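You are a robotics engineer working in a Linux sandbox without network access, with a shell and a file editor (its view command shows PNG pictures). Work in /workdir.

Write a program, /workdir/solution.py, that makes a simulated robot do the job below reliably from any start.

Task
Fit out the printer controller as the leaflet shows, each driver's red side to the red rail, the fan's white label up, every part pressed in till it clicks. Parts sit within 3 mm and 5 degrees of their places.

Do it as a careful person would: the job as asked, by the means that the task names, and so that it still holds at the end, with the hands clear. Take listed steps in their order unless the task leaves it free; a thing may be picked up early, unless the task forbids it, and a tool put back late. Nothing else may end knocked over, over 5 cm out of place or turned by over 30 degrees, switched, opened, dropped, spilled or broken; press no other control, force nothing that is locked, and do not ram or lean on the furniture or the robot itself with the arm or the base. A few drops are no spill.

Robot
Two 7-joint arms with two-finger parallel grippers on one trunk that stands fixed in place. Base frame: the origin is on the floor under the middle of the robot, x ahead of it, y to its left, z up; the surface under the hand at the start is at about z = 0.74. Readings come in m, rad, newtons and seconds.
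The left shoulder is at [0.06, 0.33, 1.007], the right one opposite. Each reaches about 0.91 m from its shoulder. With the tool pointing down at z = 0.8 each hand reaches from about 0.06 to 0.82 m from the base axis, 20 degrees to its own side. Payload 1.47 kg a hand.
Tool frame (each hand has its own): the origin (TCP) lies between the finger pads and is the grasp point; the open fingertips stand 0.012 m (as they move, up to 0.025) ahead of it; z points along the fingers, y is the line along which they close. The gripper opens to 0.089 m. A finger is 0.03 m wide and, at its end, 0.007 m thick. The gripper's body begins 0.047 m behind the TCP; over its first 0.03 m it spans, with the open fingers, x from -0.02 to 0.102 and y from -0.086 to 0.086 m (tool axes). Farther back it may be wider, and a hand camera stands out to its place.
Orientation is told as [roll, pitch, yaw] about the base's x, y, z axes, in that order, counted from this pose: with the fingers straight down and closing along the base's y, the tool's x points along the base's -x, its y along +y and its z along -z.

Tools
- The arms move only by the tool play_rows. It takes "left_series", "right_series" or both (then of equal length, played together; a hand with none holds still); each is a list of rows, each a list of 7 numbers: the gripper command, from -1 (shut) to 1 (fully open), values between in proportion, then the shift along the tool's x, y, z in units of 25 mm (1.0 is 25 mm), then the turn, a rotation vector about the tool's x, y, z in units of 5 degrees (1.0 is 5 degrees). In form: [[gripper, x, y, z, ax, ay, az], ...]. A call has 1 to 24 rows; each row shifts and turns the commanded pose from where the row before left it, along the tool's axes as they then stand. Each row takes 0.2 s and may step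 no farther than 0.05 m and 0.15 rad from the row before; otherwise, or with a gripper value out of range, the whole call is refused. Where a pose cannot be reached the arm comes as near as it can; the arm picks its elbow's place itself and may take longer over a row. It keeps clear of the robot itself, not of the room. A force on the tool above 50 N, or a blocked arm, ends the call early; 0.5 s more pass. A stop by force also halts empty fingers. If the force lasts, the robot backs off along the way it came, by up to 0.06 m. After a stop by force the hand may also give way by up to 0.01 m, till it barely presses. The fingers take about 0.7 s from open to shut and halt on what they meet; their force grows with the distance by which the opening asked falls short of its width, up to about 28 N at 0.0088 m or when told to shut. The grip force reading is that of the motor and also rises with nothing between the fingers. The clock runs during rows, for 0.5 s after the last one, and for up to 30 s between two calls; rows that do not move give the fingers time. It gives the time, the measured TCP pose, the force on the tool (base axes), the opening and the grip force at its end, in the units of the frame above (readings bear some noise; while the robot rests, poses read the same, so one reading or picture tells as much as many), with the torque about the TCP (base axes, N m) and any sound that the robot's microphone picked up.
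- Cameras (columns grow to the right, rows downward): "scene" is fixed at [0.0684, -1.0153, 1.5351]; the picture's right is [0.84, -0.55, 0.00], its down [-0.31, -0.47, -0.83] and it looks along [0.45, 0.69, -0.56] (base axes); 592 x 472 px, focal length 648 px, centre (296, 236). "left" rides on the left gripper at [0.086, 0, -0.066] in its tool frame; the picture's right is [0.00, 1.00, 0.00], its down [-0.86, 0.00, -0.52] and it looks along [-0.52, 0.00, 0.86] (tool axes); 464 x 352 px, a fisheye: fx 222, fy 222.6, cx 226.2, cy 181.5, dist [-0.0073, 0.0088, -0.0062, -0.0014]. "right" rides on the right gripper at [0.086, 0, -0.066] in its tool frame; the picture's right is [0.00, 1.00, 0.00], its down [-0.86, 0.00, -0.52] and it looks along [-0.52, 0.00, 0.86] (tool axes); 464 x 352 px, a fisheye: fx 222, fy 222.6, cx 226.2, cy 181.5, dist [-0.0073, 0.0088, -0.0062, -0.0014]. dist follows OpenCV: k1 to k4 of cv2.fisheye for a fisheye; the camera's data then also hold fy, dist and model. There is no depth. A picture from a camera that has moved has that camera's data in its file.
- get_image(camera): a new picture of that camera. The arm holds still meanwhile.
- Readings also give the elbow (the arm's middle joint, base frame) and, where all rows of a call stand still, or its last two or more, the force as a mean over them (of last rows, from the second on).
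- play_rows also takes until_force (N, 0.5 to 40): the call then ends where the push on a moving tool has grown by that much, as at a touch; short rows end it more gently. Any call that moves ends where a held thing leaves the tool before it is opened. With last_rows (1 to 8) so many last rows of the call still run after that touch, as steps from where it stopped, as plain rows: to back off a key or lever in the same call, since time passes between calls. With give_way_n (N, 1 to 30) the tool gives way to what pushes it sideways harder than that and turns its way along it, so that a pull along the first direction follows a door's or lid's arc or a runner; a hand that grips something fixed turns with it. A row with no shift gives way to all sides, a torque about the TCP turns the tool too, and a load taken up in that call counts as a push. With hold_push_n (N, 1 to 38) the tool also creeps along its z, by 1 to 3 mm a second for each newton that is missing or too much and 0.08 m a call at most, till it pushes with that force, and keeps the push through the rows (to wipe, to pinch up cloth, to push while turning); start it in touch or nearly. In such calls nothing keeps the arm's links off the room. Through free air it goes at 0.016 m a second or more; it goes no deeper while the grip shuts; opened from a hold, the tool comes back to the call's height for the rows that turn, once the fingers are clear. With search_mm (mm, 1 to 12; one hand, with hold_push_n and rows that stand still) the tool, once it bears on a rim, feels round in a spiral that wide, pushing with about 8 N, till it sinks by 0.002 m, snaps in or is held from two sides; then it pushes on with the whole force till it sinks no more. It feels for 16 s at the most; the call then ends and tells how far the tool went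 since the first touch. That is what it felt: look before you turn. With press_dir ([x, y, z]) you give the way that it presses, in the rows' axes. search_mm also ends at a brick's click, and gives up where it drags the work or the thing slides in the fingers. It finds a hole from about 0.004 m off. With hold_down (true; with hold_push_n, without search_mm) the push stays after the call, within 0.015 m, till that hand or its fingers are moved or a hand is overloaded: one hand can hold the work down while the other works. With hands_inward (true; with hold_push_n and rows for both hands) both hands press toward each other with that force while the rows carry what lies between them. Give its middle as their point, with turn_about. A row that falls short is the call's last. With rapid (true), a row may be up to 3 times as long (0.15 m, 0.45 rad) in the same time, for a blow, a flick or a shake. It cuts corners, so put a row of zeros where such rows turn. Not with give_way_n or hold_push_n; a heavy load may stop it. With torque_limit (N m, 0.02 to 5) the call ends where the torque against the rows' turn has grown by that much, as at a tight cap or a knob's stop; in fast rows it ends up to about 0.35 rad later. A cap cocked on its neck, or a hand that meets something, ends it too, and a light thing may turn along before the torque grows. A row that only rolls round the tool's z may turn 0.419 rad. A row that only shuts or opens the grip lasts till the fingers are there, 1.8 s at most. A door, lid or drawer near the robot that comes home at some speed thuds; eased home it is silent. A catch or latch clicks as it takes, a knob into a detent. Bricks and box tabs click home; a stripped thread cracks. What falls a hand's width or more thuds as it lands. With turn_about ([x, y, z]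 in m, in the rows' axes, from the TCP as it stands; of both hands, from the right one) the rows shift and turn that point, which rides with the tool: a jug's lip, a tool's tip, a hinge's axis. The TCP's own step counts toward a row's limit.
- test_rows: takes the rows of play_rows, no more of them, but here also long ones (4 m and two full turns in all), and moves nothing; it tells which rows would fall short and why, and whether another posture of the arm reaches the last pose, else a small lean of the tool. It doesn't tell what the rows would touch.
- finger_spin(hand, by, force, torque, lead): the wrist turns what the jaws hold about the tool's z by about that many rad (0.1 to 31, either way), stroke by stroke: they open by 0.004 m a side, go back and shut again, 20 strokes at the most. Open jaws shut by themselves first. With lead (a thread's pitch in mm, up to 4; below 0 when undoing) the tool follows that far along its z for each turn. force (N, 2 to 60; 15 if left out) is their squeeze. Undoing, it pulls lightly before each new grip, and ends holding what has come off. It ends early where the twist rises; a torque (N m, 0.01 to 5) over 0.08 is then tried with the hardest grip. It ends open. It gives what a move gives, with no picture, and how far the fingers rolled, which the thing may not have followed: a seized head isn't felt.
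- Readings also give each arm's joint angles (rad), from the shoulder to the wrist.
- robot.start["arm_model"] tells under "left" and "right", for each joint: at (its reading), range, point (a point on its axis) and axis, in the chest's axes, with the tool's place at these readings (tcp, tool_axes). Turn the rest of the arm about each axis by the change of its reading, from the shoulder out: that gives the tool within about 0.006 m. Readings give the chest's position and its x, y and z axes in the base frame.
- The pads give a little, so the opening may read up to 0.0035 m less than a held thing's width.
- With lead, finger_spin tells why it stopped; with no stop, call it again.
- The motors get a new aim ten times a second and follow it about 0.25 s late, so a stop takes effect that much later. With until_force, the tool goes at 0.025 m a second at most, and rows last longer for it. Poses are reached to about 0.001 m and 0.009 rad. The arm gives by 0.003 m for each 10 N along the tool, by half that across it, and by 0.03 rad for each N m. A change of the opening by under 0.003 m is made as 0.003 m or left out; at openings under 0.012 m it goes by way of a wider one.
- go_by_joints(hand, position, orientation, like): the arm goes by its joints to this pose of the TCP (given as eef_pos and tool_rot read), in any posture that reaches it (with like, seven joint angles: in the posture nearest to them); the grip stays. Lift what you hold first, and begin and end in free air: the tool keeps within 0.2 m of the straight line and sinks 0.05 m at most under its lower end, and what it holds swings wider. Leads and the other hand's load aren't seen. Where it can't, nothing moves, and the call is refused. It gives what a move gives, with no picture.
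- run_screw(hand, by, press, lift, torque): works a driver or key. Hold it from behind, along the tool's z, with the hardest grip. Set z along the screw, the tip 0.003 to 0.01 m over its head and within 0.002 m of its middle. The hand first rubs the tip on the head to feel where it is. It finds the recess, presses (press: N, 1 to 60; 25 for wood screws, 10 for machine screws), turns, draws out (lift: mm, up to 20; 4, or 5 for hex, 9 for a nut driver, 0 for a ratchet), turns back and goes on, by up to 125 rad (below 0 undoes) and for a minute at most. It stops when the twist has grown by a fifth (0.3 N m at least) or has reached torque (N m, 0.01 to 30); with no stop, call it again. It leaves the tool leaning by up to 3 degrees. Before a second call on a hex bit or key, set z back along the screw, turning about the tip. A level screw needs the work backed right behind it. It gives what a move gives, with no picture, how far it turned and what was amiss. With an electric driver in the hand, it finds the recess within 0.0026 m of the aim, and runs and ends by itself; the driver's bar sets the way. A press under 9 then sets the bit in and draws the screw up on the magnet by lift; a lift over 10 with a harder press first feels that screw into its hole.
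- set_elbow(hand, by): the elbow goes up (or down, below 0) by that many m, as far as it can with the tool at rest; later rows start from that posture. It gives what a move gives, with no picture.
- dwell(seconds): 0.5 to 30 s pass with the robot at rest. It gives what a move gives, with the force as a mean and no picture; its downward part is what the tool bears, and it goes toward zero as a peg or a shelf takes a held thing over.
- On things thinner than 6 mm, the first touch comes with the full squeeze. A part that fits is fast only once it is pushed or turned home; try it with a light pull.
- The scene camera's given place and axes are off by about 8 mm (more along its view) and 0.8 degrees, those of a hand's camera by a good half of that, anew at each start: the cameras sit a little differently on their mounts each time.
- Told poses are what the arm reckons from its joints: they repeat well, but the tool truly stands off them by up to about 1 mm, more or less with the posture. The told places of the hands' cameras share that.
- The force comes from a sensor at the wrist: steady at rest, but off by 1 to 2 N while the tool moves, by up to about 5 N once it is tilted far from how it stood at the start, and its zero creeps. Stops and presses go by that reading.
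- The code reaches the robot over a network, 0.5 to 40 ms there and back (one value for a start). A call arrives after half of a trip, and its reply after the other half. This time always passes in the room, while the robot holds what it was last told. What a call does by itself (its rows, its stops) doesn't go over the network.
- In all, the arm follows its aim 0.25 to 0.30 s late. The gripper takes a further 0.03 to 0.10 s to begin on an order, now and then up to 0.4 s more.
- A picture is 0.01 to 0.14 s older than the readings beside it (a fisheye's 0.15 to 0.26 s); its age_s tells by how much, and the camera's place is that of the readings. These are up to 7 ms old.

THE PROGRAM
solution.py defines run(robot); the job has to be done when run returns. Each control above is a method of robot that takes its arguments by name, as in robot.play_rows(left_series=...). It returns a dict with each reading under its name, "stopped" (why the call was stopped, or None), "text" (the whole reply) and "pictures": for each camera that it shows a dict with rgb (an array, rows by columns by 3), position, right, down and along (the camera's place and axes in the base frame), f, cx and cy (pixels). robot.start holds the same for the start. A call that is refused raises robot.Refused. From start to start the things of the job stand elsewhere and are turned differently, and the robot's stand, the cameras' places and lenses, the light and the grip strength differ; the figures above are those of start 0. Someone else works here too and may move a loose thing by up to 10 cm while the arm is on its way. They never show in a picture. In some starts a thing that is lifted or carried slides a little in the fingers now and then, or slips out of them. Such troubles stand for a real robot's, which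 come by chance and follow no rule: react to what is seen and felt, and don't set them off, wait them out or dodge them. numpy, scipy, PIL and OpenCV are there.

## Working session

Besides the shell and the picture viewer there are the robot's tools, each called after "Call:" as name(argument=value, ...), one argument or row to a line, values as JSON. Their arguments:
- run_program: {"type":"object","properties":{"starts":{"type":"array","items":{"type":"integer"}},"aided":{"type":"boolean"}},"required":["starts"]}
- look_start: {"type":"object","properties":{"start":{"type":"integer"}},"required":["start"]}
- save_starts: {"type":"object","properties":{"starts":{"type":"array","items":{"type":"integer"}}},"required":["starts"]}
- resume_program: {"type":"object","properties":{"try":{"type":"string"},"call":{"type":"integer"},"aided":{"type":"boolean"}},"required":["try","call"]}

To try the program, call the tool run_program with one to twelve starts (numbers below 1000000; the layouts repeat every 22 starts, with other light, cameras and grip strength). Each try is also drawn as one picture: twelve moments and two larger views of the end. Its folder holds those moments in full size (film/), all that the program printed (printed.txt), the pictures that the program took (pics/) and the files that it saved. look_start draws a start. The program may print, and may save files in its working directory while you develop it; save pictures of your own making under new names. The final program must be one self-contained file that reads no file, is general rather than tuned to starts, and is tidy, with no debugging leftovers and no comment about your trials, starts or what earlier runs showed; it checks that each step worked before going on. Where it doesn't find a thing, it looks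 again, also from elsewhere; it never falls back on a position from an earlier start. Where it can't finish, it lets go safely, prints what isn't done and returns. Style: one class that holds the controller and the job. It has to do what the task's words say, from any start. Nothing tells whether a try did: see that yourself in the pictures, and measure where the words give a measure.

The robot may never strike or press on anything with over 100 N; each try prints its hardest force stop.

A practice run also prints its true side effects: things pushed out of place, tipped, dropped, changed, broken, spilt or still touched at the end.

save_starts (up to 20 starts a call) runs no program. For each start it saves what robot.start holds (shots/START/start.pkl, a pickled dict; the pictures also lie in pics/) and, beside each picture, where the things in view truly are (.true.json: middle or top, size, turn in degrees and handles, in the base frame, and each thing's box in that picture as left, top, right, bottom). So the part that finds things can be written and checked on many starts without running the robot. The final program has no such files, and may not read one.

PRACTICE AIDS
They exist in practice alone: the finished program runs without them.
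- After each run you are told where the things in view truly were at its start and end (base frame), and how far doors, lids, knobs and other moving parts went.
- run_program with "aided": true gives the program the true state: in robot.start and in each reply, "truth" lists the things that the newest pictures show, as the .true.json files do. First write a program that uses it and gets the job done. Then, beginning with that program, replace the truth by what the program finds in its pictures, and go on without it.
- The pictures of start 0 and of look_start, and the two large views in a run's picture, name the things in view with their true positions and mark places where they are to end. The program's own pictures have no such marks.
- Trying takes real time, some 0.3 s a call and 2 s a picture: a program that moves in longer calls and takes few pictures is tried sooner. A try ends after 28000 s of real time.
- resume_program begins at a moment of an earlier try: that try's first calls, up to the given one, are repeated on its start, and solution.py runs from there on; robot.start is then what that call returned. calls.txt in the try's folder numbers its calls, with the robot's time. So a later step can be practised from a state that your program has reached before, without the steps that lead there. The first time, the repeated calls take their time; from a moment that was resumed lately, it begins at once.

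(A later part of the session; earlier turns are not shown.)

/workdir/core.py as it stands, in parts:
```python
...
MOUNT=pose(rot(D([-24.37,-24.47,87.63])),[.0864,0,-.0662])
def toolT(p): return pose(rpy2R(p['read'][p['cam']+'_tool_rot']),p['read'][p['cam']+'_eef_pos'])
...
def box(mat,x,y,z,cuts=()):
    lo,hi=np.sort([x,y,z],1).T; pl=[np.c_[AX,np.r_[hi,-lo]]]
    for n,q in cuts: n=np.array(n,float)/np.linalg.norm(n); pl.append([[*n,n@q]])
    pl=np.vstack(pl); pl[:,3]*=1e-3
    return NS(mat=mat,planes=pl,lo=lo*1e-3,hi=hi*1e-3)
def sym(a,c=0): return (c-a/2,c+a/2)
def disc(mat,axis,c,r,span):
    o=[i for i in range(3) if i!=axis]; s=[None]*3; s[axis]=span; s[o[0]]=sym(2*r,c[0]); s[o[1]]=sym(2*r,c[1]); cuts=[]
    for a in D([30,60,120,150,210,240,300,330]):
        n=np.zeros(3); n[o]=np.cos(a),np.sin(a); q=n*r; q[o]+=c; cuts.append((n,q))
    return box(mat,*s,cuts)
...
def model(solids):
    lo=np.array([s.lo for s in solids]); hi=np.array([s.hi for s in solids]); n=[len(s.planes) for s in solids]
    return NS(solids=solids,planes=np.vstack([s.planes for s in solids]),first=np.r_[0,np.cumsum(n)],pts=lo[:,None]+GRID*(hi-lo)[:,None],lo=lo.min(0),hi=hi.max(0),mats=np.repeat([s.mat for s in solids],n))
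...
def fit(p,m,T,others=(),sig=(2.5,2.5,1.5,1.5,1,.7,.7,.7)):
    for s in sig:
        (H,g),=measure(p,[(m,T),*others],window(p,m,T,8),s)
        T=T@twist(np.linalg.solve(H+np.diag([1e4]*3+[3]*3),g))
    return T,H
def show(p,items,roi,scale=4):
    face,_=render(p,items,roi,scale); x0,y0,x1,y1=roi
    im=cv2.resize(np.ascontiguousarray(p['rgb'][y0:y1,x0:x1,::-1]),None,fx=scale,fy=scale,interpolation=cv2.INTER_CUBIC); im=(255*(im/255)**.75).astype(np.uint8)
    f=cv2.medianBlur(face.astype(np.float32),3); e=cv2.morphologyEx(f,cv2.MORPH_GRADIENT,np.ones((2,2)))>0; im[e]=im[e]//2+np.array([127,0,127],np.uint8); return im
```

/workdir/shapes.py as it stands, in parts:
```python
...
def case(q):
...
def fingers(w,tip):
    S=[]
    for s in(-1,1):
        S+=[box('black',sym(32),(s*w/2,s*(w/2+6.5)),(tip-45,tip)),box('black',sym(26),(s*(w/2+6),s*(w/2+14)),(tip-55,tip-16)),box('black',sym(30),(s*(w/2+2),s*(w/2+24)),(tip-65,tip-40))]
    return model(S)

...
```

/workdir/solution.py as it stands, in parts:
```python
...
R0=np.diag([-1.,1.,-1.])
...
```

View /workdir/tmp/a.png

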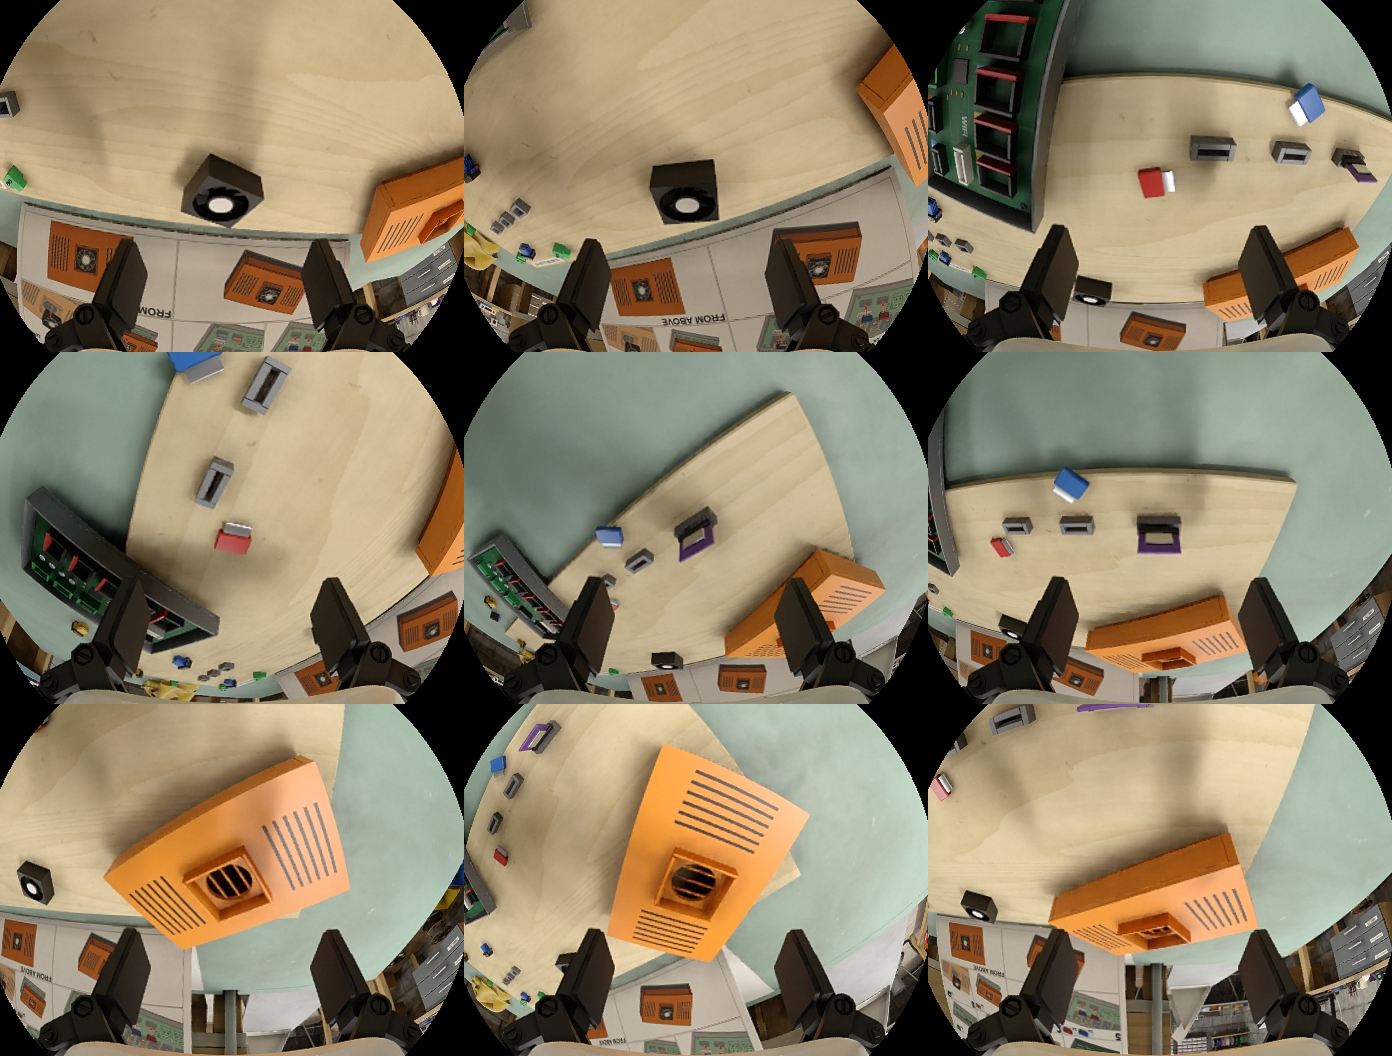

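View /workdir/tmp/b.png

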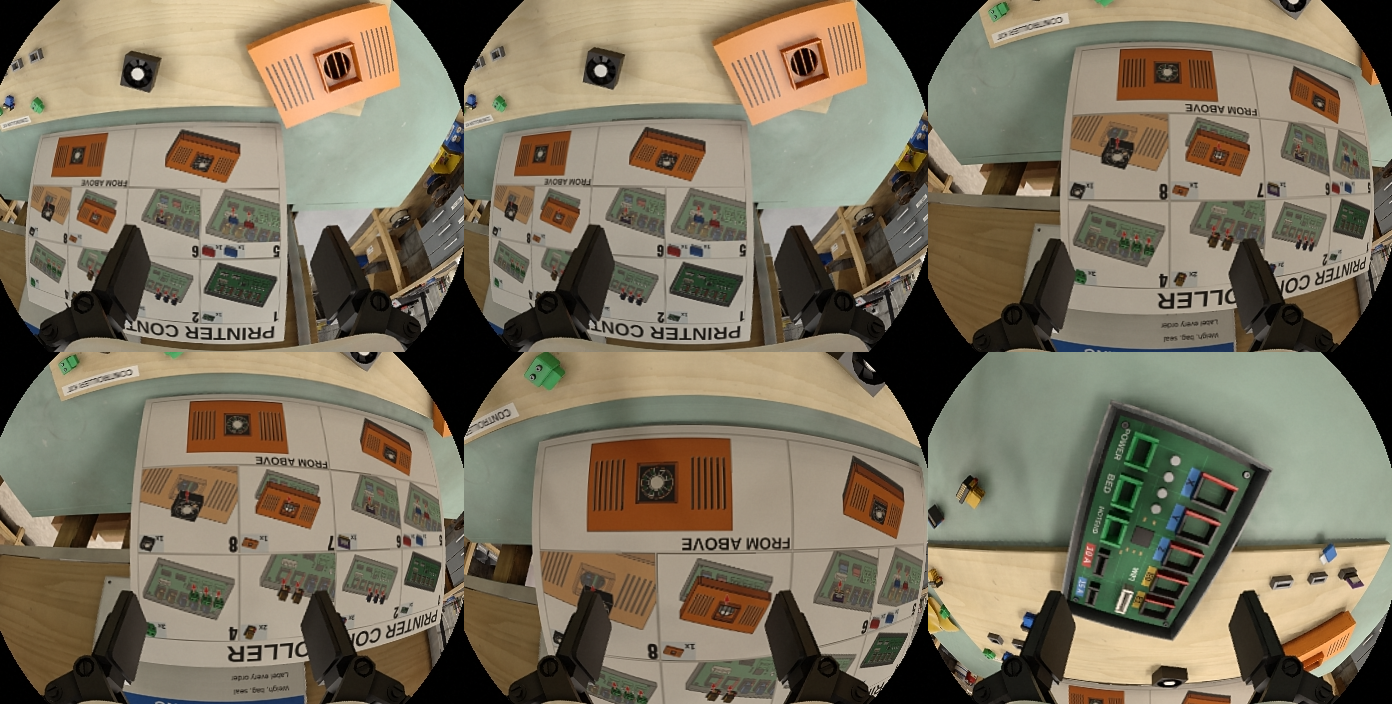

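```bash
cd /workdir; cat > lib.py <<'EOF'
import numpy as np, cv2, pickle, time
from scipy.spatial.transform import Rotation as Rot
np.set_printoptions(suppress=True,linewidth=160)
D=np.radians; R0=np.diag([-1.,1.,-1.])
def rot(v): return cv2.Rodrigues(np.asarray(v,float))[0]
def log(R): return Rot.from_matrix(R[:3,:3]).as_rotvec()
def pose(R=np.eye(3),t=(0,0,0)):
    T=np.eye(4); T[:3,:3]=R; T[:3,3]=t; return T
def inv(T): return pose(T[:3,:3].T,-T[:3,:3].T@T[:3,3])
def put(T,X): return np.asarray(X)@T[:3,:3].T+T[:3,3]
def twist(x): return pose(rot(x[3:6]),x[:3])
def untwist(T): return np.r_[T[:3,3],log(T)]
def rpy2R(r): return Rot.from_euler('xyz',r).as_matrix()@R0
def aim(p,yaw,tilt=0,roll=0): return pose(rpy2R([D(roll),D(tilt),D(yaw)]),p)
def mm(T): return (untwist(T)*[1e3,1e3,1e3,57.3,57.3,57.3]).round(2)
CAM=np.array([0.086,0,-0.066]); AL=np.array([-0.52,0,0.854])
class B:
    def __init__(s,robot):
        s.r=robot; s.last=robot.start; s.grip={'left':1.,'right':1.}; s.log=[]
    def T(s,h): return pose(rpy2R(s.last[h+'_tool_rot']),s.last[h+'_eef_pos'])
    def rows(s,h,T,step=0.045,ang=0.14,frm=None):
        A=s.T(h) if frm is None else frm; rv=log(inv(A)@T); d=T[:3,3]-A[:3,3]
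        n=int(max(1,np.ceil(np.linalg.norm(d)/step),np.ceil(np.linalg.norm(rv)/ang)))
        return [[float(x) for x in (s.grip[h],*((A[:3,:3]@rot(rv*i/n)).T@d/n/0.025),*(rv/n/D(5)))] for i in range(n)]
    def play(s,h,rows,**k):
        for i in range(0,len(rows),24):
            s.last=s.r.play_rows(**{h+'_series':rows[i:i+24]},**k)
            if s.last['stopped']: print('STOP',s.last['stopped']); break
        return s.last
    def still(s,h,n=2,**k): return s.play(h,[[s.grip[h],0,0,0,0,0,0]]*n,**k)
    def move(s,h,T,step=0.045,ang=0.14,rest=0,**k):
        r=s.play(h,s.rows(h,T,step,ang)+[[s.grip[h],0,0,0,0,0,0]]*rest,**k); e=mm(inv(T)@s.T(h))
        if not k and (np.linalg.norm(e[:3])>2 or np.linalg.norm(e[3:])>1): print('  miss',h,T[:3,3].round(3),e)
        return r
    def setgrip(s,h,w,n=3):
        s.grip[h]=float(np.clip(w/0.089*2-1,-1,1)); return s.still(h,n)
    def pic(s,c,tag=''):
        r=s.r.get_image(camera=c); p=dict(r['pictures'][c]); p.update(cam=c,tag=tag,truth=r.get('truth'),read={k:v for k,v in s.last.items() if k not in('pictures','text','truth')}); s.log.append(p); return p
    def look(s,h,t,dist,yaw,pitch,tag,roll=0,off=(0,0,0)):
        R=aim((0,0,0),yaw,pitch,roll)[:3,:3]
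        s.move(h,pose(R,np.array(t)-R@AL*dist-R@CAM+off),rest=2); return s.pic(h,tag)
    def save(s): pickle.dump(s.log,open('log.pkl','wb'))
EOF
cat > exp3.py <<'EOF'
def run(robot):
    b=B(robot); h='right'
    try:
        b.move('left',aim([0.4,0.35,1.05],0))
        T=aim([.36,-.25,.82],-70)
        b.move(h,T); print('after move',mm(inv(T)@b.T(h)),b.last['clock'])
        for i in range(3): b.still(h,1); print('still',mm(inv(T)@b.T(h)),b.last['clock'])
        for i in range(6):
            b.play(h,[[1,0.01,0,0,0,0,0]]); print('tiny .25',mm(inv(T)@b.T(h)))
        for i in range(3):
            b.play(h,[[1,1.6,0,0,0,0,0]]); print('big',mm(inv(T)@b.T(h))); b.play(h,[[1,-1.6,0,0,0,0,0]]); print('back',mm(inv(T)@b.T(h)))
        b.move(h,T,rest=2);print('again',mm(inv(T)@b.T(h)))
        print(b.last['text'])
        for w in(.089,.06,.04,.03,.02,.014,.005,0):
            b.move(h,aim([.36,-.25,.772],-70)); b.setgrip(h,w); wd=b.last[h+'_width']; gf=b.last[h+'_grasp_force']
            b.pic(h,'w%g'%w)
            r=b.move(h,aim([.36,-.25,.745],-70),step=.002,until_force=3); z=b.T(h)[2,3]; f=r[h+'_force']
            b.still(h,3); print('w',w,wd,gf,'z',z,f,'then',b.T(h)[2,3],b.last[h+'_force'])
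        print(r['text'])
        b.move(h,aim([.36,-.25,.79],-70)); b.setgrip(h,.02)
        for tilt in(-38,-30,20,45,58):
            b.move(h,aim([.36,-.25,.80],-70,tilt)); b.move(h,aim([.36,-.25,.778],-70,tilt))
            r=b.move(h,aim([.36,-.25,.755],-70,tilt),step=.002,until_force=3)
            b.still(h,3); print('tilt',tilt,'z',b.T(h)[2,3],b.last[h+'_force'],b.last[h+'_wrist_torque'],b.last[h+'_joint angles']); b.pic('scene','tilt')
            b.move(h,aim([.36,-.25,.80],-70,tilt))
        b.move(h,aim([.4,-.2,.9],-70)); b.setgrip(h,.089)
        C=[0.549,-0.04,0.762]
        for yaw,pitch,d,off in [(0,0,.16,(0,0,0)),(0,0,.16,(.04,0,0)),(0,0,.16,(0,.05,0)),(0,25,.16,(0,0,0)),(-45,-15,.15,(0,0,0)),(-110,0,.15,(0,0,0)),(-110,0,.15,(0,0,.05)),(-110,28,.16,(0,0,0)),(-200,0,.15,(0,0,0)),(-270,0,.15,(0,0,0))]:
            b.look(h,C,d,yaw,pitch,'case',off=off)
        b.move(h,aim([.5,-.1,.88],-150))
        for yaw in(-150,-90,-30): b.look(h,[.428,.007,.743],.12,yaw,0,'fuse')
        for yaw in(-30,-90,-150): b.look(h,[.406,-.03,.743],.12,yaw,-10,'fuse2')
        b.move(h,aim([.6,-.1,.88],-80))
        for yaw,p in((-80,0),(-20,-15),(15,20)): b.look(h,[.684,-.103,.762],.135,yaw,p,'fan')
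        for yaw,p in((0,0),(-80,10)): b.look(h,[.6,-.25,.756],.14,yaw,p,'holders')
        b.move(h,aim([.5,-.25,.95],-60))
        t=b.last['clock']; r=robot.go_by_joints(hand=h,position=[.38,-.35,1.0],orientation=[0,0,-2.5]); b.last=r; print(r['text'],r['clock']-t)
        h='left'
        b.move(h,aim([.45,.1,.92],60))
        for yaw,pitch,d,off in [(0,0,.16,(0,0,0)),(0,0,.16,(.04,0,0)),(0,0,.16,(0,.05,0)),(0,25,.16,(0,0,0)),(45,-15,.15,(0,0,0)),(110,0,.15,(0,0,0)),(110,0,.15,(0,0,.05)),(110,28,.16,(0,0,0)),(200,0,.15,(0,0,0)),(270,0,.15,(0,0,0))]:
            b.look(h,C,d,yaw,pitch,'case',off=off)
        b.move(h,aim([.48,.15,.9],220))
        for yaw,p in((220,0),(180,-20),(130,-10),(90,0),(40,-10),(0,-25),(0,20)): b.look(h,[.504,.195,.768],.135,yaw,p,'wifi')
        b.move(h,aim([.55,.15,.92],0))
        for yaw,p,d in((0,0,.17),(40,25,.16),(90,-10,.17),(140,20,.16),(200,0,.17)): b.look(h,[.643,.157,.785],d,yaw,p,'lid')
    finally: b.save()
EOF
cat lib.py exp3.py > solution.py
```

```text
(no output)
```

Call:
run_program(
  starts=[5],
)

```text
start 5: the program ran to its end; ended at 204 s after 185 calls; force stops 0; side effects: none; picture: runs/006_start5/film.png
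truly, at the start (base frame, m): controller case middle [0.549, -0.04, 0.762], turned -90.0 degrees; driver module middle [0.688, -0.232, 0.76], turned -59.0 degrees; driver module middle [0.448, 0.074, 0.748], turned 52.0 degrees; driver module middle [0.695, -0.27, 0.76], turned 18.0 degrees; driver module middle [0.427, -0.147, 0.748], turned -161.0 degrees; driver module middle [0.544, -0.344, 0.76], turned -15.0 degrees; terminal plug middle [0.598, -0.17, 0.758], turned 44.0 degrees; terminal plug middle [0.597, -0.307, 0.758], turned 3.0 degrees; terminal plug middle [0.705, -0.17, 0.758], turned -166.0 degrees; flat fuse middle [0.428, 0.007, 0.743], turned -20.0 degrees; flat fuse middle [0.406, -0.03, 0.743], turned 176.0 degrees; wifi module middle [0.504, 0.195, 0.767], turned -90.0 degrees; controller lid middle [0.643, 0.157, 0.774], turned 28.0 degrees; lid fan middle [0.684, -0.103, 0.762], turned -19.0 degrees; microfibre cloth middle [0.608, -0.513, 0.76], its own corners [[0.596, -0.498, 0.741], [0.553, -0.582, 0.741], [0.68, -0.527, 0.741], [0.673, -0.41, 0.741]], 22% lying open; controller kit board middle [0.609, -0.04, 0.75], turned -90.0 degrees
truly, at the end (base frame, m): controller case middle [0.549, -0.04, 0.762], turned -90.0 degrees; driver module middle [0.688, -0.232, 0.76], turned -59.0 degrees; driver module middle [0.448, 0.074, 0.748], turned 52.0 degrees; driver module middle [0.695, -0.27, 0.76], turned 18.0 degrees; driver module middle [0.427, -0.147, 0.748], turned -161.0 degrees; driver module middle [0.544, -0.344, 0.76], turned -15.0 degrees; terminal plug middle [0.598, -0.17, 0.758], turned 44.0 degrees; terminal plug middle [0.597, -0.307, 0.758], turned 3.0 degrees; terminal plug middle [0.705, -0.17, 0.758], turned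 -166.0 degrees; flat fuse middle [0.428, 0.007, 0.743], turned -20.0 degrees; flat fuse middle [0.406, -0.03, 0.743], turned 176.0 degrees; wifi module middle [0.504, 0.195, 0.767], turned -90.0 degrees; controller lid middle [0.643, 0.157, 0.774], turned 28.0 degrees; lid fan middle [0.684, -0.103, 0.762], turned -19.0 degrees; controller kit board middle [0.609, -0.04, 0.75], turned -90.0 degrees; leaflet middle [0.87, -0.081, 0.873], turned -90.0 degrees
 1.0]]
stopped in row 6 (right hand): the force on the tool changed by as much as was asked; the commanded pose now lies on the row's line, as far along as the tool got
STOP stopped in row 6 (right hand): the force on the tool changed by as much as was asked; the commanded pose now lies on the row's line, as far along as the tool got
tilt -38 z 0.7694 [0.5, -1.6, 1.3] [0.27, 0.1, 0.01] [1.005, 0.112, -0.391, 2.66, -0.892, 0.81, -0.539]
STOP stopped in row 6 (right hand): the force on the tool changed by as much as was asked; the commanded pose now lies on the row's line, as far along as the tool got
tilt -30 z 0.7695 [0.3, -1.0, 1.0] [0.19, 0.05, 0.01] [0.942, 0.031, -0.431, 2.71, -0.859, 0.688, -0.656]
STOP stopped in row 7 (right hand): the force on the tool changed by as much as was asked; the commanded pose now lies on the row's line, as far along as the tool got
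tilt 20 z 0.7689 [-0.2, -0.8, 0.1] [0.08, -0.01, -0.03] [1.613, -0.143, -1.536, 2.742, 0.382, 0.529, -2.178]
STOP stopped in row 7 (right hand): the force on the tool changed by as much as was asked; the commanded pose now lies on the row's line, as far along as the tool got
tilt 45 z 0.7687 [0.5, -1.0, -1.6] [0.24, 0.13, 0.01] [1.792, -0.536, -2.009, 2.581, 0.265, 0.764, -2.327]
STOP stopped in row 9 (right hand): the force on the tool changed by as much as was asked; the commanded pose now lies on the row's line, as far along as the tool got
tilt 58 z 0.766 [1.1, -2.1, -1.9] [0.4, 0.19, 0.02] [1.815, -0.749, -2.14, 2.461, 0.218, 0.913, -2.363]
  miss right [ 0.552 -0.04   0.833] [ 1.9   0.3   1.34 -0.11  0.17 -0.23]
  miss right [ 0.715 -0.095  0.803] [ 11.23  -0.52   0.8   -0.29 -11.59  12.12]
clock: 149.6
left_eef_pos: [0.4001, 0.3499, 1.0498]
left_tool_rot: [0.001, -0.002, 0.0]
left_force: [0.2, 0.2, -0.7]
left_wrist_torque: [-0.02, 0.03, -0.02]
left_width: 0.089
left_grasp_force: 0.1
left_joint angles: [0.634, -0.569, -0.531, 2.244, -0.281, 1.405, -2.92]
left_elbow: [-0.0211, 0.4219, 1.2779]
right_eef_pos: [0.3801, -0.3505, 0.9999]
right_tool_rot: [0.002, 0.0, -2.501]
right_force: [-0.2, -0.1, 0.1]
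right_wrist_torque: [0.0, -0.04, -0.01]
right_width: 0.089
right_grasp_force: 0.1
right_joint angles: [-0.449, -0.567, 0.318, 2.436, 0.178, 1.251, -0.874]
right_elbow: [-0.037, -0.2651, 1.2809]
chest position: [-0.0001, 0.0, 1.0069]
chest axes: [[1.0, -0.0001, 0.0], [0.0001, 1.0, 0.0], [0.0, 0.0, 1.0]] 1.9000000000000057
  miss left [ 0.581 -0.04   0.825] [ 2.68  4.1   0.63 -0.04 -1.91  0.21]
```

```bash
cd /workdir; grep -v '^STOP' runs/006_start5/printed.txt | head -110
```

```text
after move [-0.04 -0.76  0.3   0.11  0.    0.07] 4.6
still [ 0.11 -0.6   0.3   0.11  0.    0.02] 5.3
still [ 0.08 -0.5   0.2   0.11  0.    0.02] 6.1
still [ 0.08 -0.5   0.2   0.11  0.    0.02] 6.8
tiny .25 [ 0.08 -0.5   0.2   0.11  0.    0.02]
tiny .25 [ 0.08 -0.5   0.2   0.11  0.    0.02]
tiny .25 [ 0.08 -0.5   0.2   0.11  0.    0.02]
tiny .25 [ 0.08 -0.5   0.2   0.11  0.    0.02]
tiny .25 [ 0.08 -0.5   0.2   0.11  0.    0.02]
tiny .25 [ 1.47 -0.53  0.1   0.11  0.    0.02]
big [41.29 -0.3   0.1   0.11 -0.11  0.02]
back [ 0.79 -0.14  0.2   0.11  0.11  0.02]
big [41.2  -0.33 -0.1   0.11 -0.11  0.07]
back [ 0.56 -0.65  0.2   0.11  0.17  0.02]
big [41.7  -0.25  0.2   0.11 -0.11  0.02]
back [ 1.11 -0.13  0.4   0.11  0.23  0.07]
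again [ 0.35 -0.09 -0.6   0.11 -0.   -0.04]
clock: 17.0
left_eef_pos: [0.4, 0.3498, 1.0499]
left_tool_rot: [0.001, -0.002, 0.0]
left_force: [-0.1, 0.2, 0.3]
left_mean force: [-0.07, 0.15, 0.07]
left_wrist_torque: [-0.04, -0.02, -0.01]
left_width: 0.089
left_grasp_force: 0.1
left_joint angles: [0.634, -0.571, -0.531, 2.244, -0.281, 1.407, -2.92]
left_elbow: [-0.021, 0.4231, 1.2781]
right_eef_pos: [0.3598, -0.2497, 0.8206]
right_tool_rot: [-0.002, 0.0, -1.221]
right_force: [0.1, 0.0, -0.1]
right_mean force: [-0.02, 0.07, 0.03]
right_wrist_torque: [0.0, 0.01, -0.01]
right_width: 0.089
right_grasp_force: 0.0
right_joint angles: [0.967, -0.347, -0.766, 2.779, -0.396, 0.658, -1.368]
right_elbow: [0.054, -0.4031, 1.2948]
right joints allow a turn about the tool's z of: [4.712, -2.269]
chest position: [-0.0001, 0.0, 1.0069]
chest axes: [[1.0, 0.0, 0.0], [0.0, 1.0, 0.0], [0.0, 0.0, 1.0]]
w 0.089 0.089 0.0 z 0.7526 [0.2, -0.1, 0.3] then 0.7526 [-0.4, 0.0, 0.6]
w 0.06 0.0602 0.1 z 0.7613 [0.3, -0.3, 1.0] then 0.7613 [-0.1, -0.2, 0.6]
w 0.04 0.04 0.1 z 0.7645 [-0.3, -0.5, 0.8] then 0.7645 [-0.3, -0.5, 1.1]
w 0.03 0.0301 0.1 z 0.7652 [-0.4, 0.0, 0.1] then 0.7652 [-0.2, -0.2, 0.2]
w 0.02 0.0198 0.1 z 0.7657 [0.0, -0.3, 0.1] then 0.7657 [-0.2, -0.2, 0.4]
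w 0.014 0.0141 0.0 z 0.7657 [0.2, -0.3, 0.2] then 0.7656 [-0.2, -0.1, 0.3]
w 0.005 0.0038 0.1 z 0.765 [-0.3, -0.5, 0.4] then 0.765 [-0.4, -0.4, 0.4]
w 0 0.0 22.2 z 0.7646 [-0.1, 0.0, 0.1] then 0.7646 [-0.4, 0.0, 0.3]
clock: 57.1
left_eef_pos: [0.4, 0.3497, 1.0499]
left_tool_rot: [0.001, -0.002, 0.0]
left_force: [0.1, 0.0, -0.1]
left_wrist_torque: [-0.02, 0.01, 0.0]
left_width: 0.089
left_grasp_force: 0.1
left_joint angles: [0.634, -0.571, -0.531, 2.244, -0.281, 1.407, -2.92]
left_elbow: [-0.021, 0.4231, 1.2781]
right_eef_pos: [0.3599, -0.25, 0.7646]
right_tool_rot: [0.002, 0.002, -1.222]
right_force: [-0.1, 0.0, 0.1]
right_wrist_torque: [0.0, -0.03, 0.0]
right_width: 0.0
right_grasp_force: 22.6
right_joint angles: [1.107, -0.079, -0.885, 2.819, -0.159, 0.375, -1.548]
right_elbow: [0.101, -0.339, 1.3019]
right joints allow a turn about the tool's z of: [4.712, -2.269]
chest position: [-0.0001, 0.0, 1.0069]
chest axes: [[1.0, 0.0, 0.0], [0.0, 1.0, 0.0], [0.0, 0.0, 1.0]]
stopped in row 6 (right hand): the force on the tool changed by as much as was asked; the commanded pose now lies on the row's line, as far along as the tool got
tilt -38 z 0.7694 [0.5, -1.6, 1.3] [0.27, 0.1, 0.01] [1.005, 0.112, -0.391, 2.66, -0.892, 0.81, -0.539]
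tilt -30 z 0.7695 [0.3, -1.0, 1.0] [0.19, 0.05, 0.01] [0.942, 0.031, -0.431, 2.71, -0.859, 0.688, -0.656]
tilt 20 z 0.7689 [-0.2, -0.8, 0.1] [0.08, -0.01, -0.03] [1.613, -0.143, -1.536, 2.742, 0.382, 0.529, -2.178]
tilt 45 z 0.7687 [0.5, -1.0, -1.6] [0.24, 0.13, 0.01] [1.792, -0.536, -2.009, 2.581, 0.265, 0.764, -2.327]
tilt 58 z 0.766 [1.1, -2.1, -1.9] [0.4, 0.19, 0.02] [1.815, -0.749, -2.14, 2.461, 0.218, 0.913, -2.363]
  miss right [ 0.552 -0.04   0.833] [ 1.9   0.3   1.34 -0.11  0.17 -0.23]
  miss right [ 0.715 -0.095  0.803] [ 11.23  -0.52   0.8   -0.29 -11.59  12.12]
clock: 149.6
left_eef_pos: [0.4001, 0.3499, 1.0498]
left_tool_rot: [0.001, -0.002, 0.0]
left_force: [0.2, 0.2, -0.7]
left_wrist_torque: [-0.02, 0.03, -0.02]
left_width: 0.089
left_grasp_force: 0.1
left_joint angles: [0.634, -0.569, -0.531, 2.244, -0.281, 1.405, -2.92]
left_elbow: [-0.0211, 0.4219, 1.2779]
right_eef_pos: [0.3801, -0.3505, 0.9999]
right_tool_rot: [0.002, 0.0, -2.501]
right_force: [-0.2, -0.1, 0.1]
right_wrist_torque: [0.0, -0.04, -0.01]
right_width: 0.089
right_grasp_force: 0.1
right_joint angles: [-0.449, -0.567, 0.318, 2.436, 0.178, 1.251, -0.874]
right_elbow: [-0.037, -0.2651, 1.2809]
chest position: [-0.0001, 0.0, 1.0069]
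chest axes: [[1.0, -0.0001, 0.0], [0.0001, 1.0, 0.0], [0.0, 0.0, 1.0]] 1.9000000000000057
  miss left [ 0.581 -0.04   0.825] [ 2.68  4.1   0.63 -0.04 -1.91  0.21]
```

View /workdir/runs/006_start5/film.png

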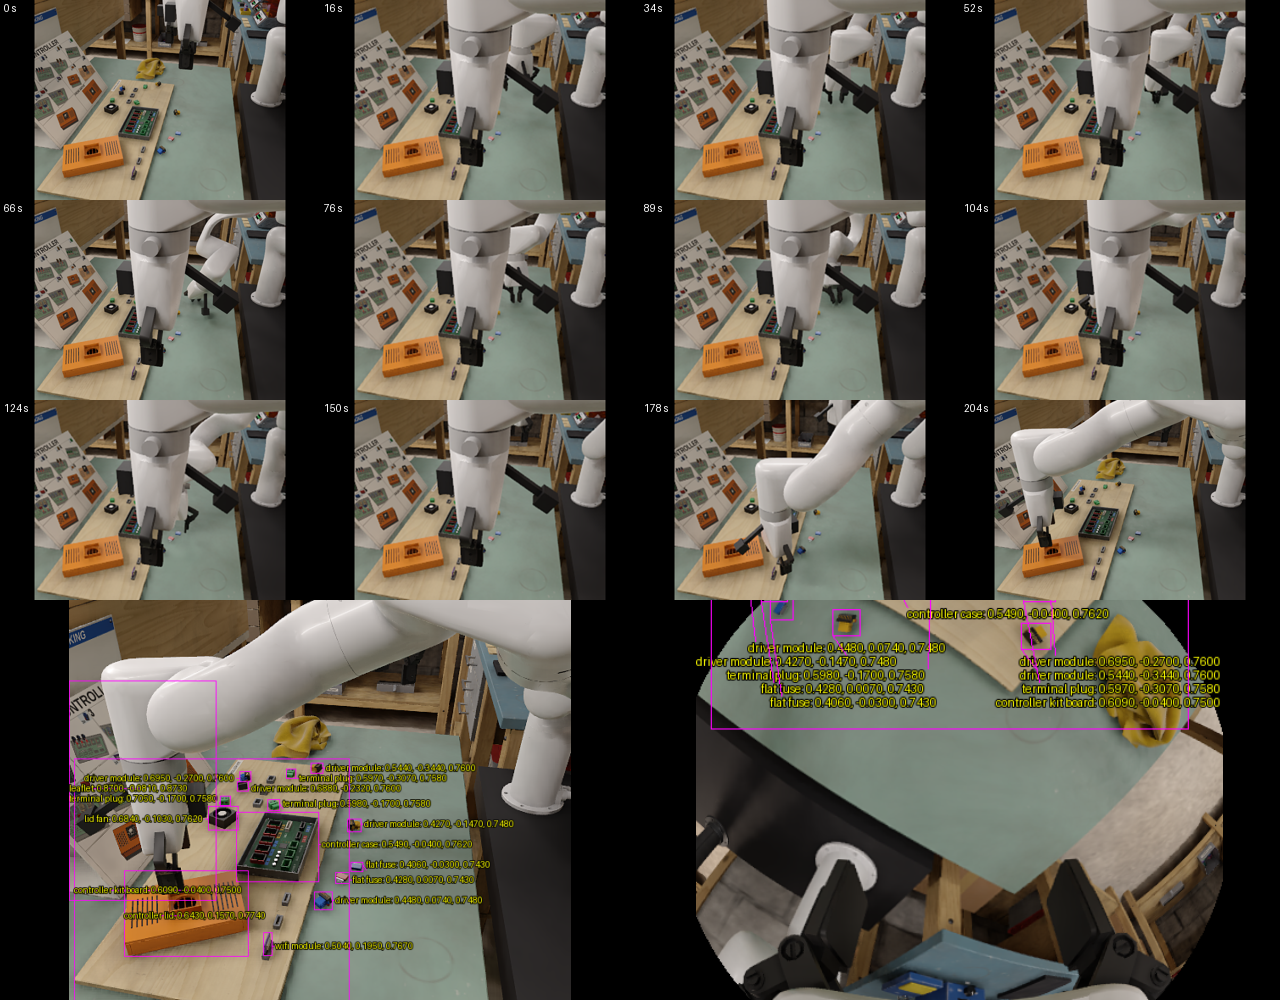

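```bash
cd /workdir; export OMP_NUM_THREADS=1
cat > sheet.py <<'EOF'
import pickle,cv2,numpy as np,sys
# sheet.py log out cols scale x0 y0 x1 y1 ids...
L=pickle.load(open(sys.argv[1],'rb')); c=int(sys.argv[3]); s=float(sys.argv[4]); x0,y0,x1,y1=map(int,sys.argv[5:9]); ims=[]
for i in map(int,sys.argv[9:]):
    im=cv2.resize(np.ascontiguousarray(L[i]['rgb'][y0:y1,x0:x1,::-1]),None,fx=s,fy=s,interpolation=cv2.INTER_CUBIC); im=(255*(im/255)**.8).astype(np.uint8)
    cv2.putText(im,str(i),(3,14),0,.5,(255,0,255),1); ims.append(im)
while len(ims)%c: ims.append(ims[0]*0)
cv2.imwrite(sys.argv[2],np.vstack([np.hstack(ims[i:i+c]) for i in range(0,len(ims),c)]))
EOF
python3 -c "
import pickle
L=pickle.load(open('runs/006_start5/log.pkl','rb'));print([(i,p['cam'][0],p['tag']) for i,p in enumerate(L)])"
python3 sheet.py runs/006_start5/log.pkl tmp/a.png 3 1.3 60 150 400 352 0 1 2 3 4 6 7 13 34
python3 sheet.py runs/006_start5/log.pkl tmp/b.png 6 3 186 140 270 224 23 24 25 26 27 28 29 30 31 32 33 44 45 46 47 48 49 50
```

```text
[(0, 'r', 'w0.089'), (1, 'r', 'w0.06'), (2, 'r', 'w0.04'), (3, 'r', 'w0.03'), (4, 'r', 'w0.02'), (5, 'r', 'w0.014'), (6, 'r', 'w0.005'), (7, 'r', 'w0'), (8, 's', 'tilt'), (9, 's', 'tilt'), (10, 's', 'tilt'), (11, 's', 'tilt'), (12, 's', 'tilt'), (13, 'r', 'case'), (14, 'r', 'case'), (15, 'r', 'case'), (16, 'r', 'case'), (17, 'r', 'case'), (18, 'r', 'case'), (19, 'r', 'case'), (20, 'r', 'case'), (21, 'r', 'case'), (22, 'r', 'case'), (23, 'r', 'fuse'), (24, 'r', 'fuse'), (25, 'r', 'fuse'), (26, 'r', 'fuse2'), (27, 'r', 'fuse2'), (28, 'r', 'fuse2'), (29, 'r', 'fan'), (30, 'r', 'fan'), (31, 'r', 'fan'), (32, 'r', 'holders'), (33, 'r', 'holders'), (34, 'l', 'case'), (35, 'l', 'case'), (36, 'l', 'case'), (37, 'l', 'case'), (38, 'l', 'case'), (39, 'l', 'case'), (40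, 'l', 'case'), (41, 'l', 'case'), (42, 'l', 'case'), (43, 'l', 'case'), (44, 'l', 'wifi'), (45, 'l', 'wifi'), (46, 'l', 'wifi'), (47, 'l', 'wifi'), (48, 'l', 'wifi'), (49, 'l', 'wifi'), (50, 'l', 'wifi'), (51, 'l', 'lid'), (52, 'l', 'lid'), (53, 'l', 'lid'), (54, 'l', 'lid'), (55, 'l', 'lid')]
```

View /workdir/tmp/a.png

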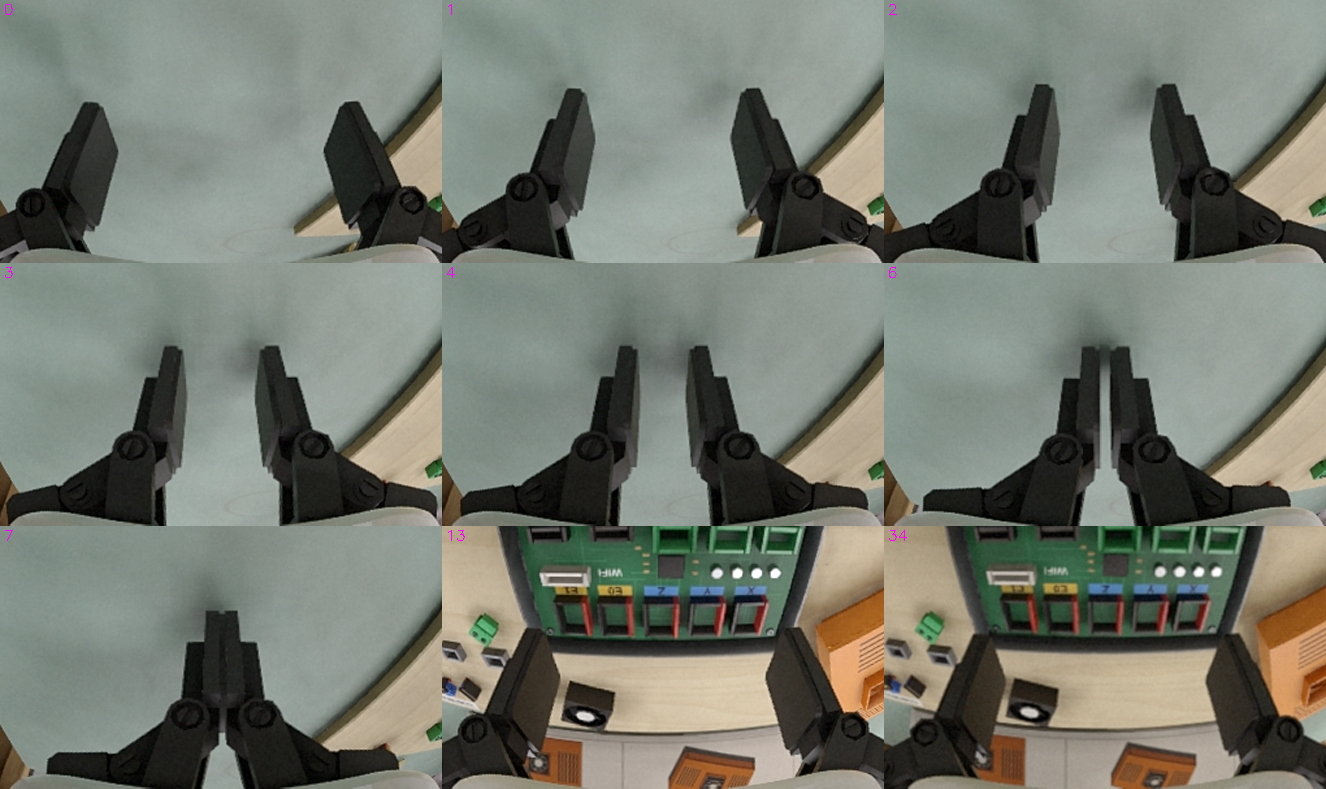

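View /workdir/tmp/b.png

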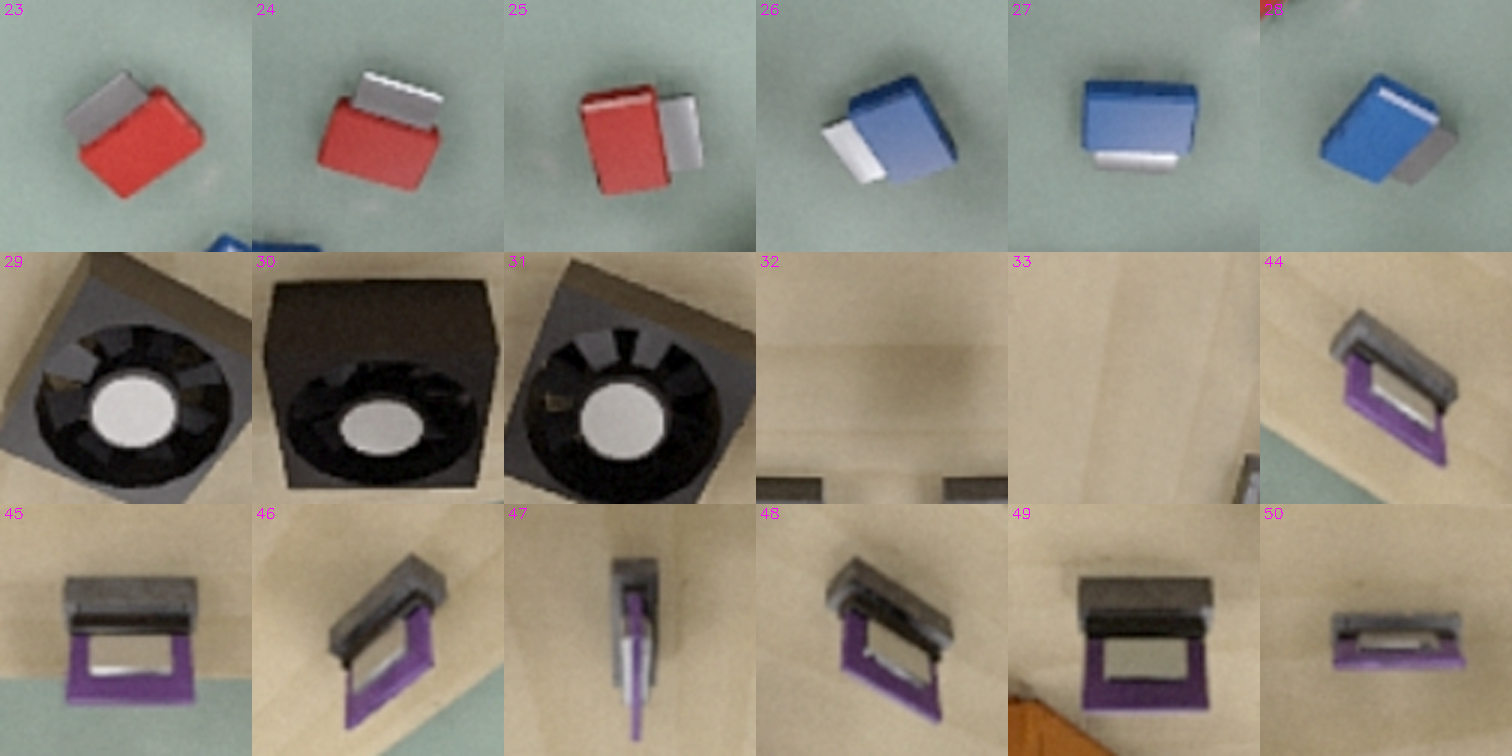

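```bash
cd /workdir; export OMP_NUM_THREADS=1 OPENBLAS_NUM_THREADS=1; cat > t5.py <<'EOF'
from shapes import *
from scipy.optimize import least_squares
L=pickle.load(open('runs/006_start5/log.pkl','rb')); q,_,_=pickle.load(open('tmp/case3_0.pkl','rb')); print({k:round(v,2) for k,v in q.items()}); m=case(q)
W0=pose(rot([0,0,-np.pi/2]),[.549,-.04,.7625]); out={}
def mount(x): return pose(rot(x[3:6])@MOUNT[:3,:3],MOUNT[:3,3]+x[:3])
def handeye(V,Ts,scale=False):
    def f(x): return np.hstack([untwist(inv(W0@twist(x[6:12]))@toolT(p)@mount(x)@pose(T[:3,:3],T[:3,3]*(1+x[12]*scale)))/([.0002]*3+[.002]*3) for p,T in zip(V,Ts)]+[x[12]/.05])
    s=least_squares(f,np.zeros(13),x_scale=.001,loss='soft_l1'); r=s.fun[:-1].reshape(-1,6)*([.2]*3+[.115]*3)
    print('mount',(s.x[:3]*1e3).round(2),np.degrees(s.x[3:6]).round(2),'scale',s.x[12].round(4),'res',r.std(0).round(2),'sd',(np.sqrt(np.diag(np.linalg.inv(s.jac.T@s.jac)))[:6]*[1e3,1e3,1e3,57,57,57]).round(2))
    W=W0@twist(s.x[6:12]); print('case',W[:3,3].round(4),W[:3,2].round(4),W[:3,0].round(4)); return mount(s.x),W,r
for h,V in(('right',L[13:23]),('left',L[34:44])):
    Mt=MOUNT;W=W0
    for it in range(2):
        F=(fingers(88.9,12),inv(Mt)); Ts=[fit(p,m,inv(toolT(p)@Mt)@W,[F],sig=(4,4,3,3,2,2,1.5,1,.7,.7,.7,.7) if it==0 else (1.5,1,1,.7,.7,.7,.7,.7))[0] for p in V]
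        Mt,W,r=handeye(V,Ts)
    print(r.round(2)); handeye(V,Ts,True); out[h]=(Mt,W,Ts)
pickle.dump(out,open('tmp/he5.pkl','wb'))
EOF
time python3 t5.py
```

```text
{'rim': 9.89, 'depth': 10.58, 'wall': 1.88, 'pcbx': 154.34, 'pcby': 94.36, 'dx': -52, 'dp': 26, 'dy': 25, 'dw': 13.57, 'dl': 19.16, 'dwall': 3.08, 'dh': 7.92, 'db': 1.39, 'px': -60, 'pp': 27, 'py': -27, 'pw': 14.22, 'pl': 8.23, 'pwall': 3.29, 'ph': 8.83, 'pb': 1.32, 'fx': 24, 'fp': 33, 'fy': -29, 'fw': 15.12, 'fl': 2.26, 'fwall': 3.03, 'fh': 7.76, 'fb': 1.15, 'wx': 52, 'wy': -3, 'ww': 20.61, 'wl': 2.36, 'wwall': 3.12, 'wh': 7.85, 'wb': 1.15, 'lx': -52, 'ly': 8.85, 'lw': 19.33, 'll': 6.31, 'kx': 24, 'kp': 33, 'ky': -40.19, 'kw': 20.97, 'kl': 6.44, 'cx': -5, 'cy': -7, 'cs': 13.53, 'ch': 1.67, 'ex': -62, 'ep': 11, 'ey': -6, 'er': 3.13, 'eh': 5.2, 'ox': 168.07, 'oy': 108.32}
mount [-0.68 -2.06  2.58] [-0.03  0.19 -0.3 ] scale 0.0 res [0.66 0.44 0.62 0.39 0.21 0.32] sd [0.18 0.35 0.46 0.06 0.05 0.26]
case [ 0.5493 -0.0398  0.7628] [ 0.0002 -0.0026  1.    ] [ 0.0046 -1.     -0.0026]
mount [-0.8  -1.65  3.23] [-0.07  0.16  0.11] scale 0.0 res [0.22 0.22 0.23 0.13 0.1  0.05] sd [0.16 0.31 0.4  0.05 0.05 0.22]
case [ 0.5493 -0.0398  0.7626] [ 0.0016 -0.0023  1.    ] [-0.0027 -1.     -0.0023]
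[[ 0.15  0.01  0.23 -0.02  0.21  0.07]
 [-0.16 -0.15  0.18  0.05  0.09  0.03]
 [ 0.45  0.53 -0.29 -0.08 -0.17 -0.09]
 [ 0.05  0.07  0.16 -0.25  0.06  0.01]
 [-0.33  0.37 -0.06  0.07 -0.05 -0.01]
 [-0.23 -0.02  0.26 -0.02  0.04 -0.05]
 [ 0.1   0.01 -0.48  0.05 -0.12 -0.  ]
 [-0.07 -0.06 -0.02 -0.27 -0.07  0.02]
 [-0.08 -0.22 -0.05  0.12  0.04 -0.06]
 [ 0.24 -0.12 -0.12  0.1  -0.01  0.07]]
mount [-1.47 -1.64  4.29] [-0.08  0.16  0.13] scale -0.0093 res [0.19 0.18 0.18 0.13 0.1  0.05] sd [0.27 0.29 0.54 0.05 0.05 0.2 ]
case [ 0.5493 -0.0398  0.7628] [ 0.0016 -0.0023  1.    ] [-0.0031 -1.     -0.0023]
mount [ 3.65 -2.04  0.84] [ 0.06 -0.15 -0.08] scale 0.0 res [0.56 0.4  0.77 0.17 0.25 0.1 ] sd [0.19 0.36 0.97 0.07 0.06 0.26]
case [ 0.549  -0.0397  0.7625] [ 0.0019 -0.0003  1.    ] [ 0.001  -1.     -0.0003]
mount [ 3.68 -2.34  0.7 ] [ 0.02 -0.19 -0.14] scale 0.0 res [0.51 0.26 0.56 0.1  0.1  0.09] sd [0.16 0.24 0.78 0.05 0.05 0.16]
case [ 0.549  -0.0396  0.7629] [0.0032 0.0002 1.    ] [ 0.002  -1.      0.0002]
[[ 0.66 -0.48  0.11 -0.04  0.09  0.08]
 [-0.02 -0.27 -0.22  0.15 -0.01 -0.02]
 [-0.04  0.2  -0.19 -0.12 -0.22 -0.02]
 [-0.14 -0.33 -1.4  -0.14 -0.01 -0.19]
 [-0.53 -0.   -0.13 -0.05  0.14  0.12]
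 [ 0.06  0.02  0.71  0.1   0.02 -0.05]
 [ 0.17  0.19  0.03  0.19  0.02  0.01]
 [-1.12  0.13 -0.09 -0.03  0.08  0.09]
 [-0.02 -0.08  0.31  0.01 -0.13  0.03]
 [ 0.74  0.42  0.66  0.01 -0.06 -0.11]]
mount [ 3.46 -2.34  1.06] [ 0.02 -0.2  -0.13] scale -0.0027 res [0.51 0.25 0.55 0.1  0.1  0.09] sd [0.36 0.24 0.96 0.05 0.05 0.16]
case [ 0.549  -0.0396  0.7629] [0.0032 0.0002 1.    ] [ 0.0019 -1.      0.0002]
real	0m18.566s
user	0m18.445s
sys	0m0.361s
```

```bash
cd /workdir; export OMP_NUM_THREADS=1 OPENBLAS_NUM_THREADS=1; cat >> shapes.py <<'EOF'
def tipz(w): return 25.1-55+np.sqrt(55**2-((w-17)/2)**2)
FING=dict(px=15.,pt=1.3,p0=.7,p1=40.,bx=16.,bt=6.5,b0=0.,sx=13.,st=13.,s0=15.,kx=15.,ky=20.,kz=44.,kr=7.5,dz=0.,dw=0.,ch=1.5)
def fing(q,w):
    q=NS(**q); S=[]; tip=tipz(w)+q.dz; a=w/2+q.dw
    for s in(-1,1):
        ch=lambda x,z:[((k,0,1),(k*(x-q.ch),0,z)) for k in(-1,1)]
        S+=[box('black',sym(2*q.px),(s*a,s*(a+q.pt)),(tip-q.p1,tip-q.p0),ch(q.px,tip-q.p0)),box('black',sym(2*q.bx),(s*(a+q.pt),s*(a+q.bt)),(tip-q.p1-1,tip-q.b0),ch(q.bx,tip-q.b0)),
            box('black',sym(2*q.sx),(s*(a+q.bt-1),s*(a+q.st)),(tip-50,tip-q.s0)),disc('black',0,(s*(a+q.ky),tip-q.kz),q.kr,sym(2*q.kx))]
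    return model(S)
EOF
cat > t6.py <<'EOF'
from shapes import *
L=pickle.load(open('runs/006_start5/log.pkl','rb')); H=pickle.load(open('tmp/he5.pkl','rb')); ims=[]
for i in (0,2,5):
    p=L[i]; w=p['read']['right_width']*1e3; ims.append(show(p,[(fing(FING,w),inv(H['right'][0]))],np.array([70,215,390,330]),4))
cv2.imwrite('tmp/a.png',np.vstack(ims))
EOF
python3 t6.py
```

```text
(no output)
```

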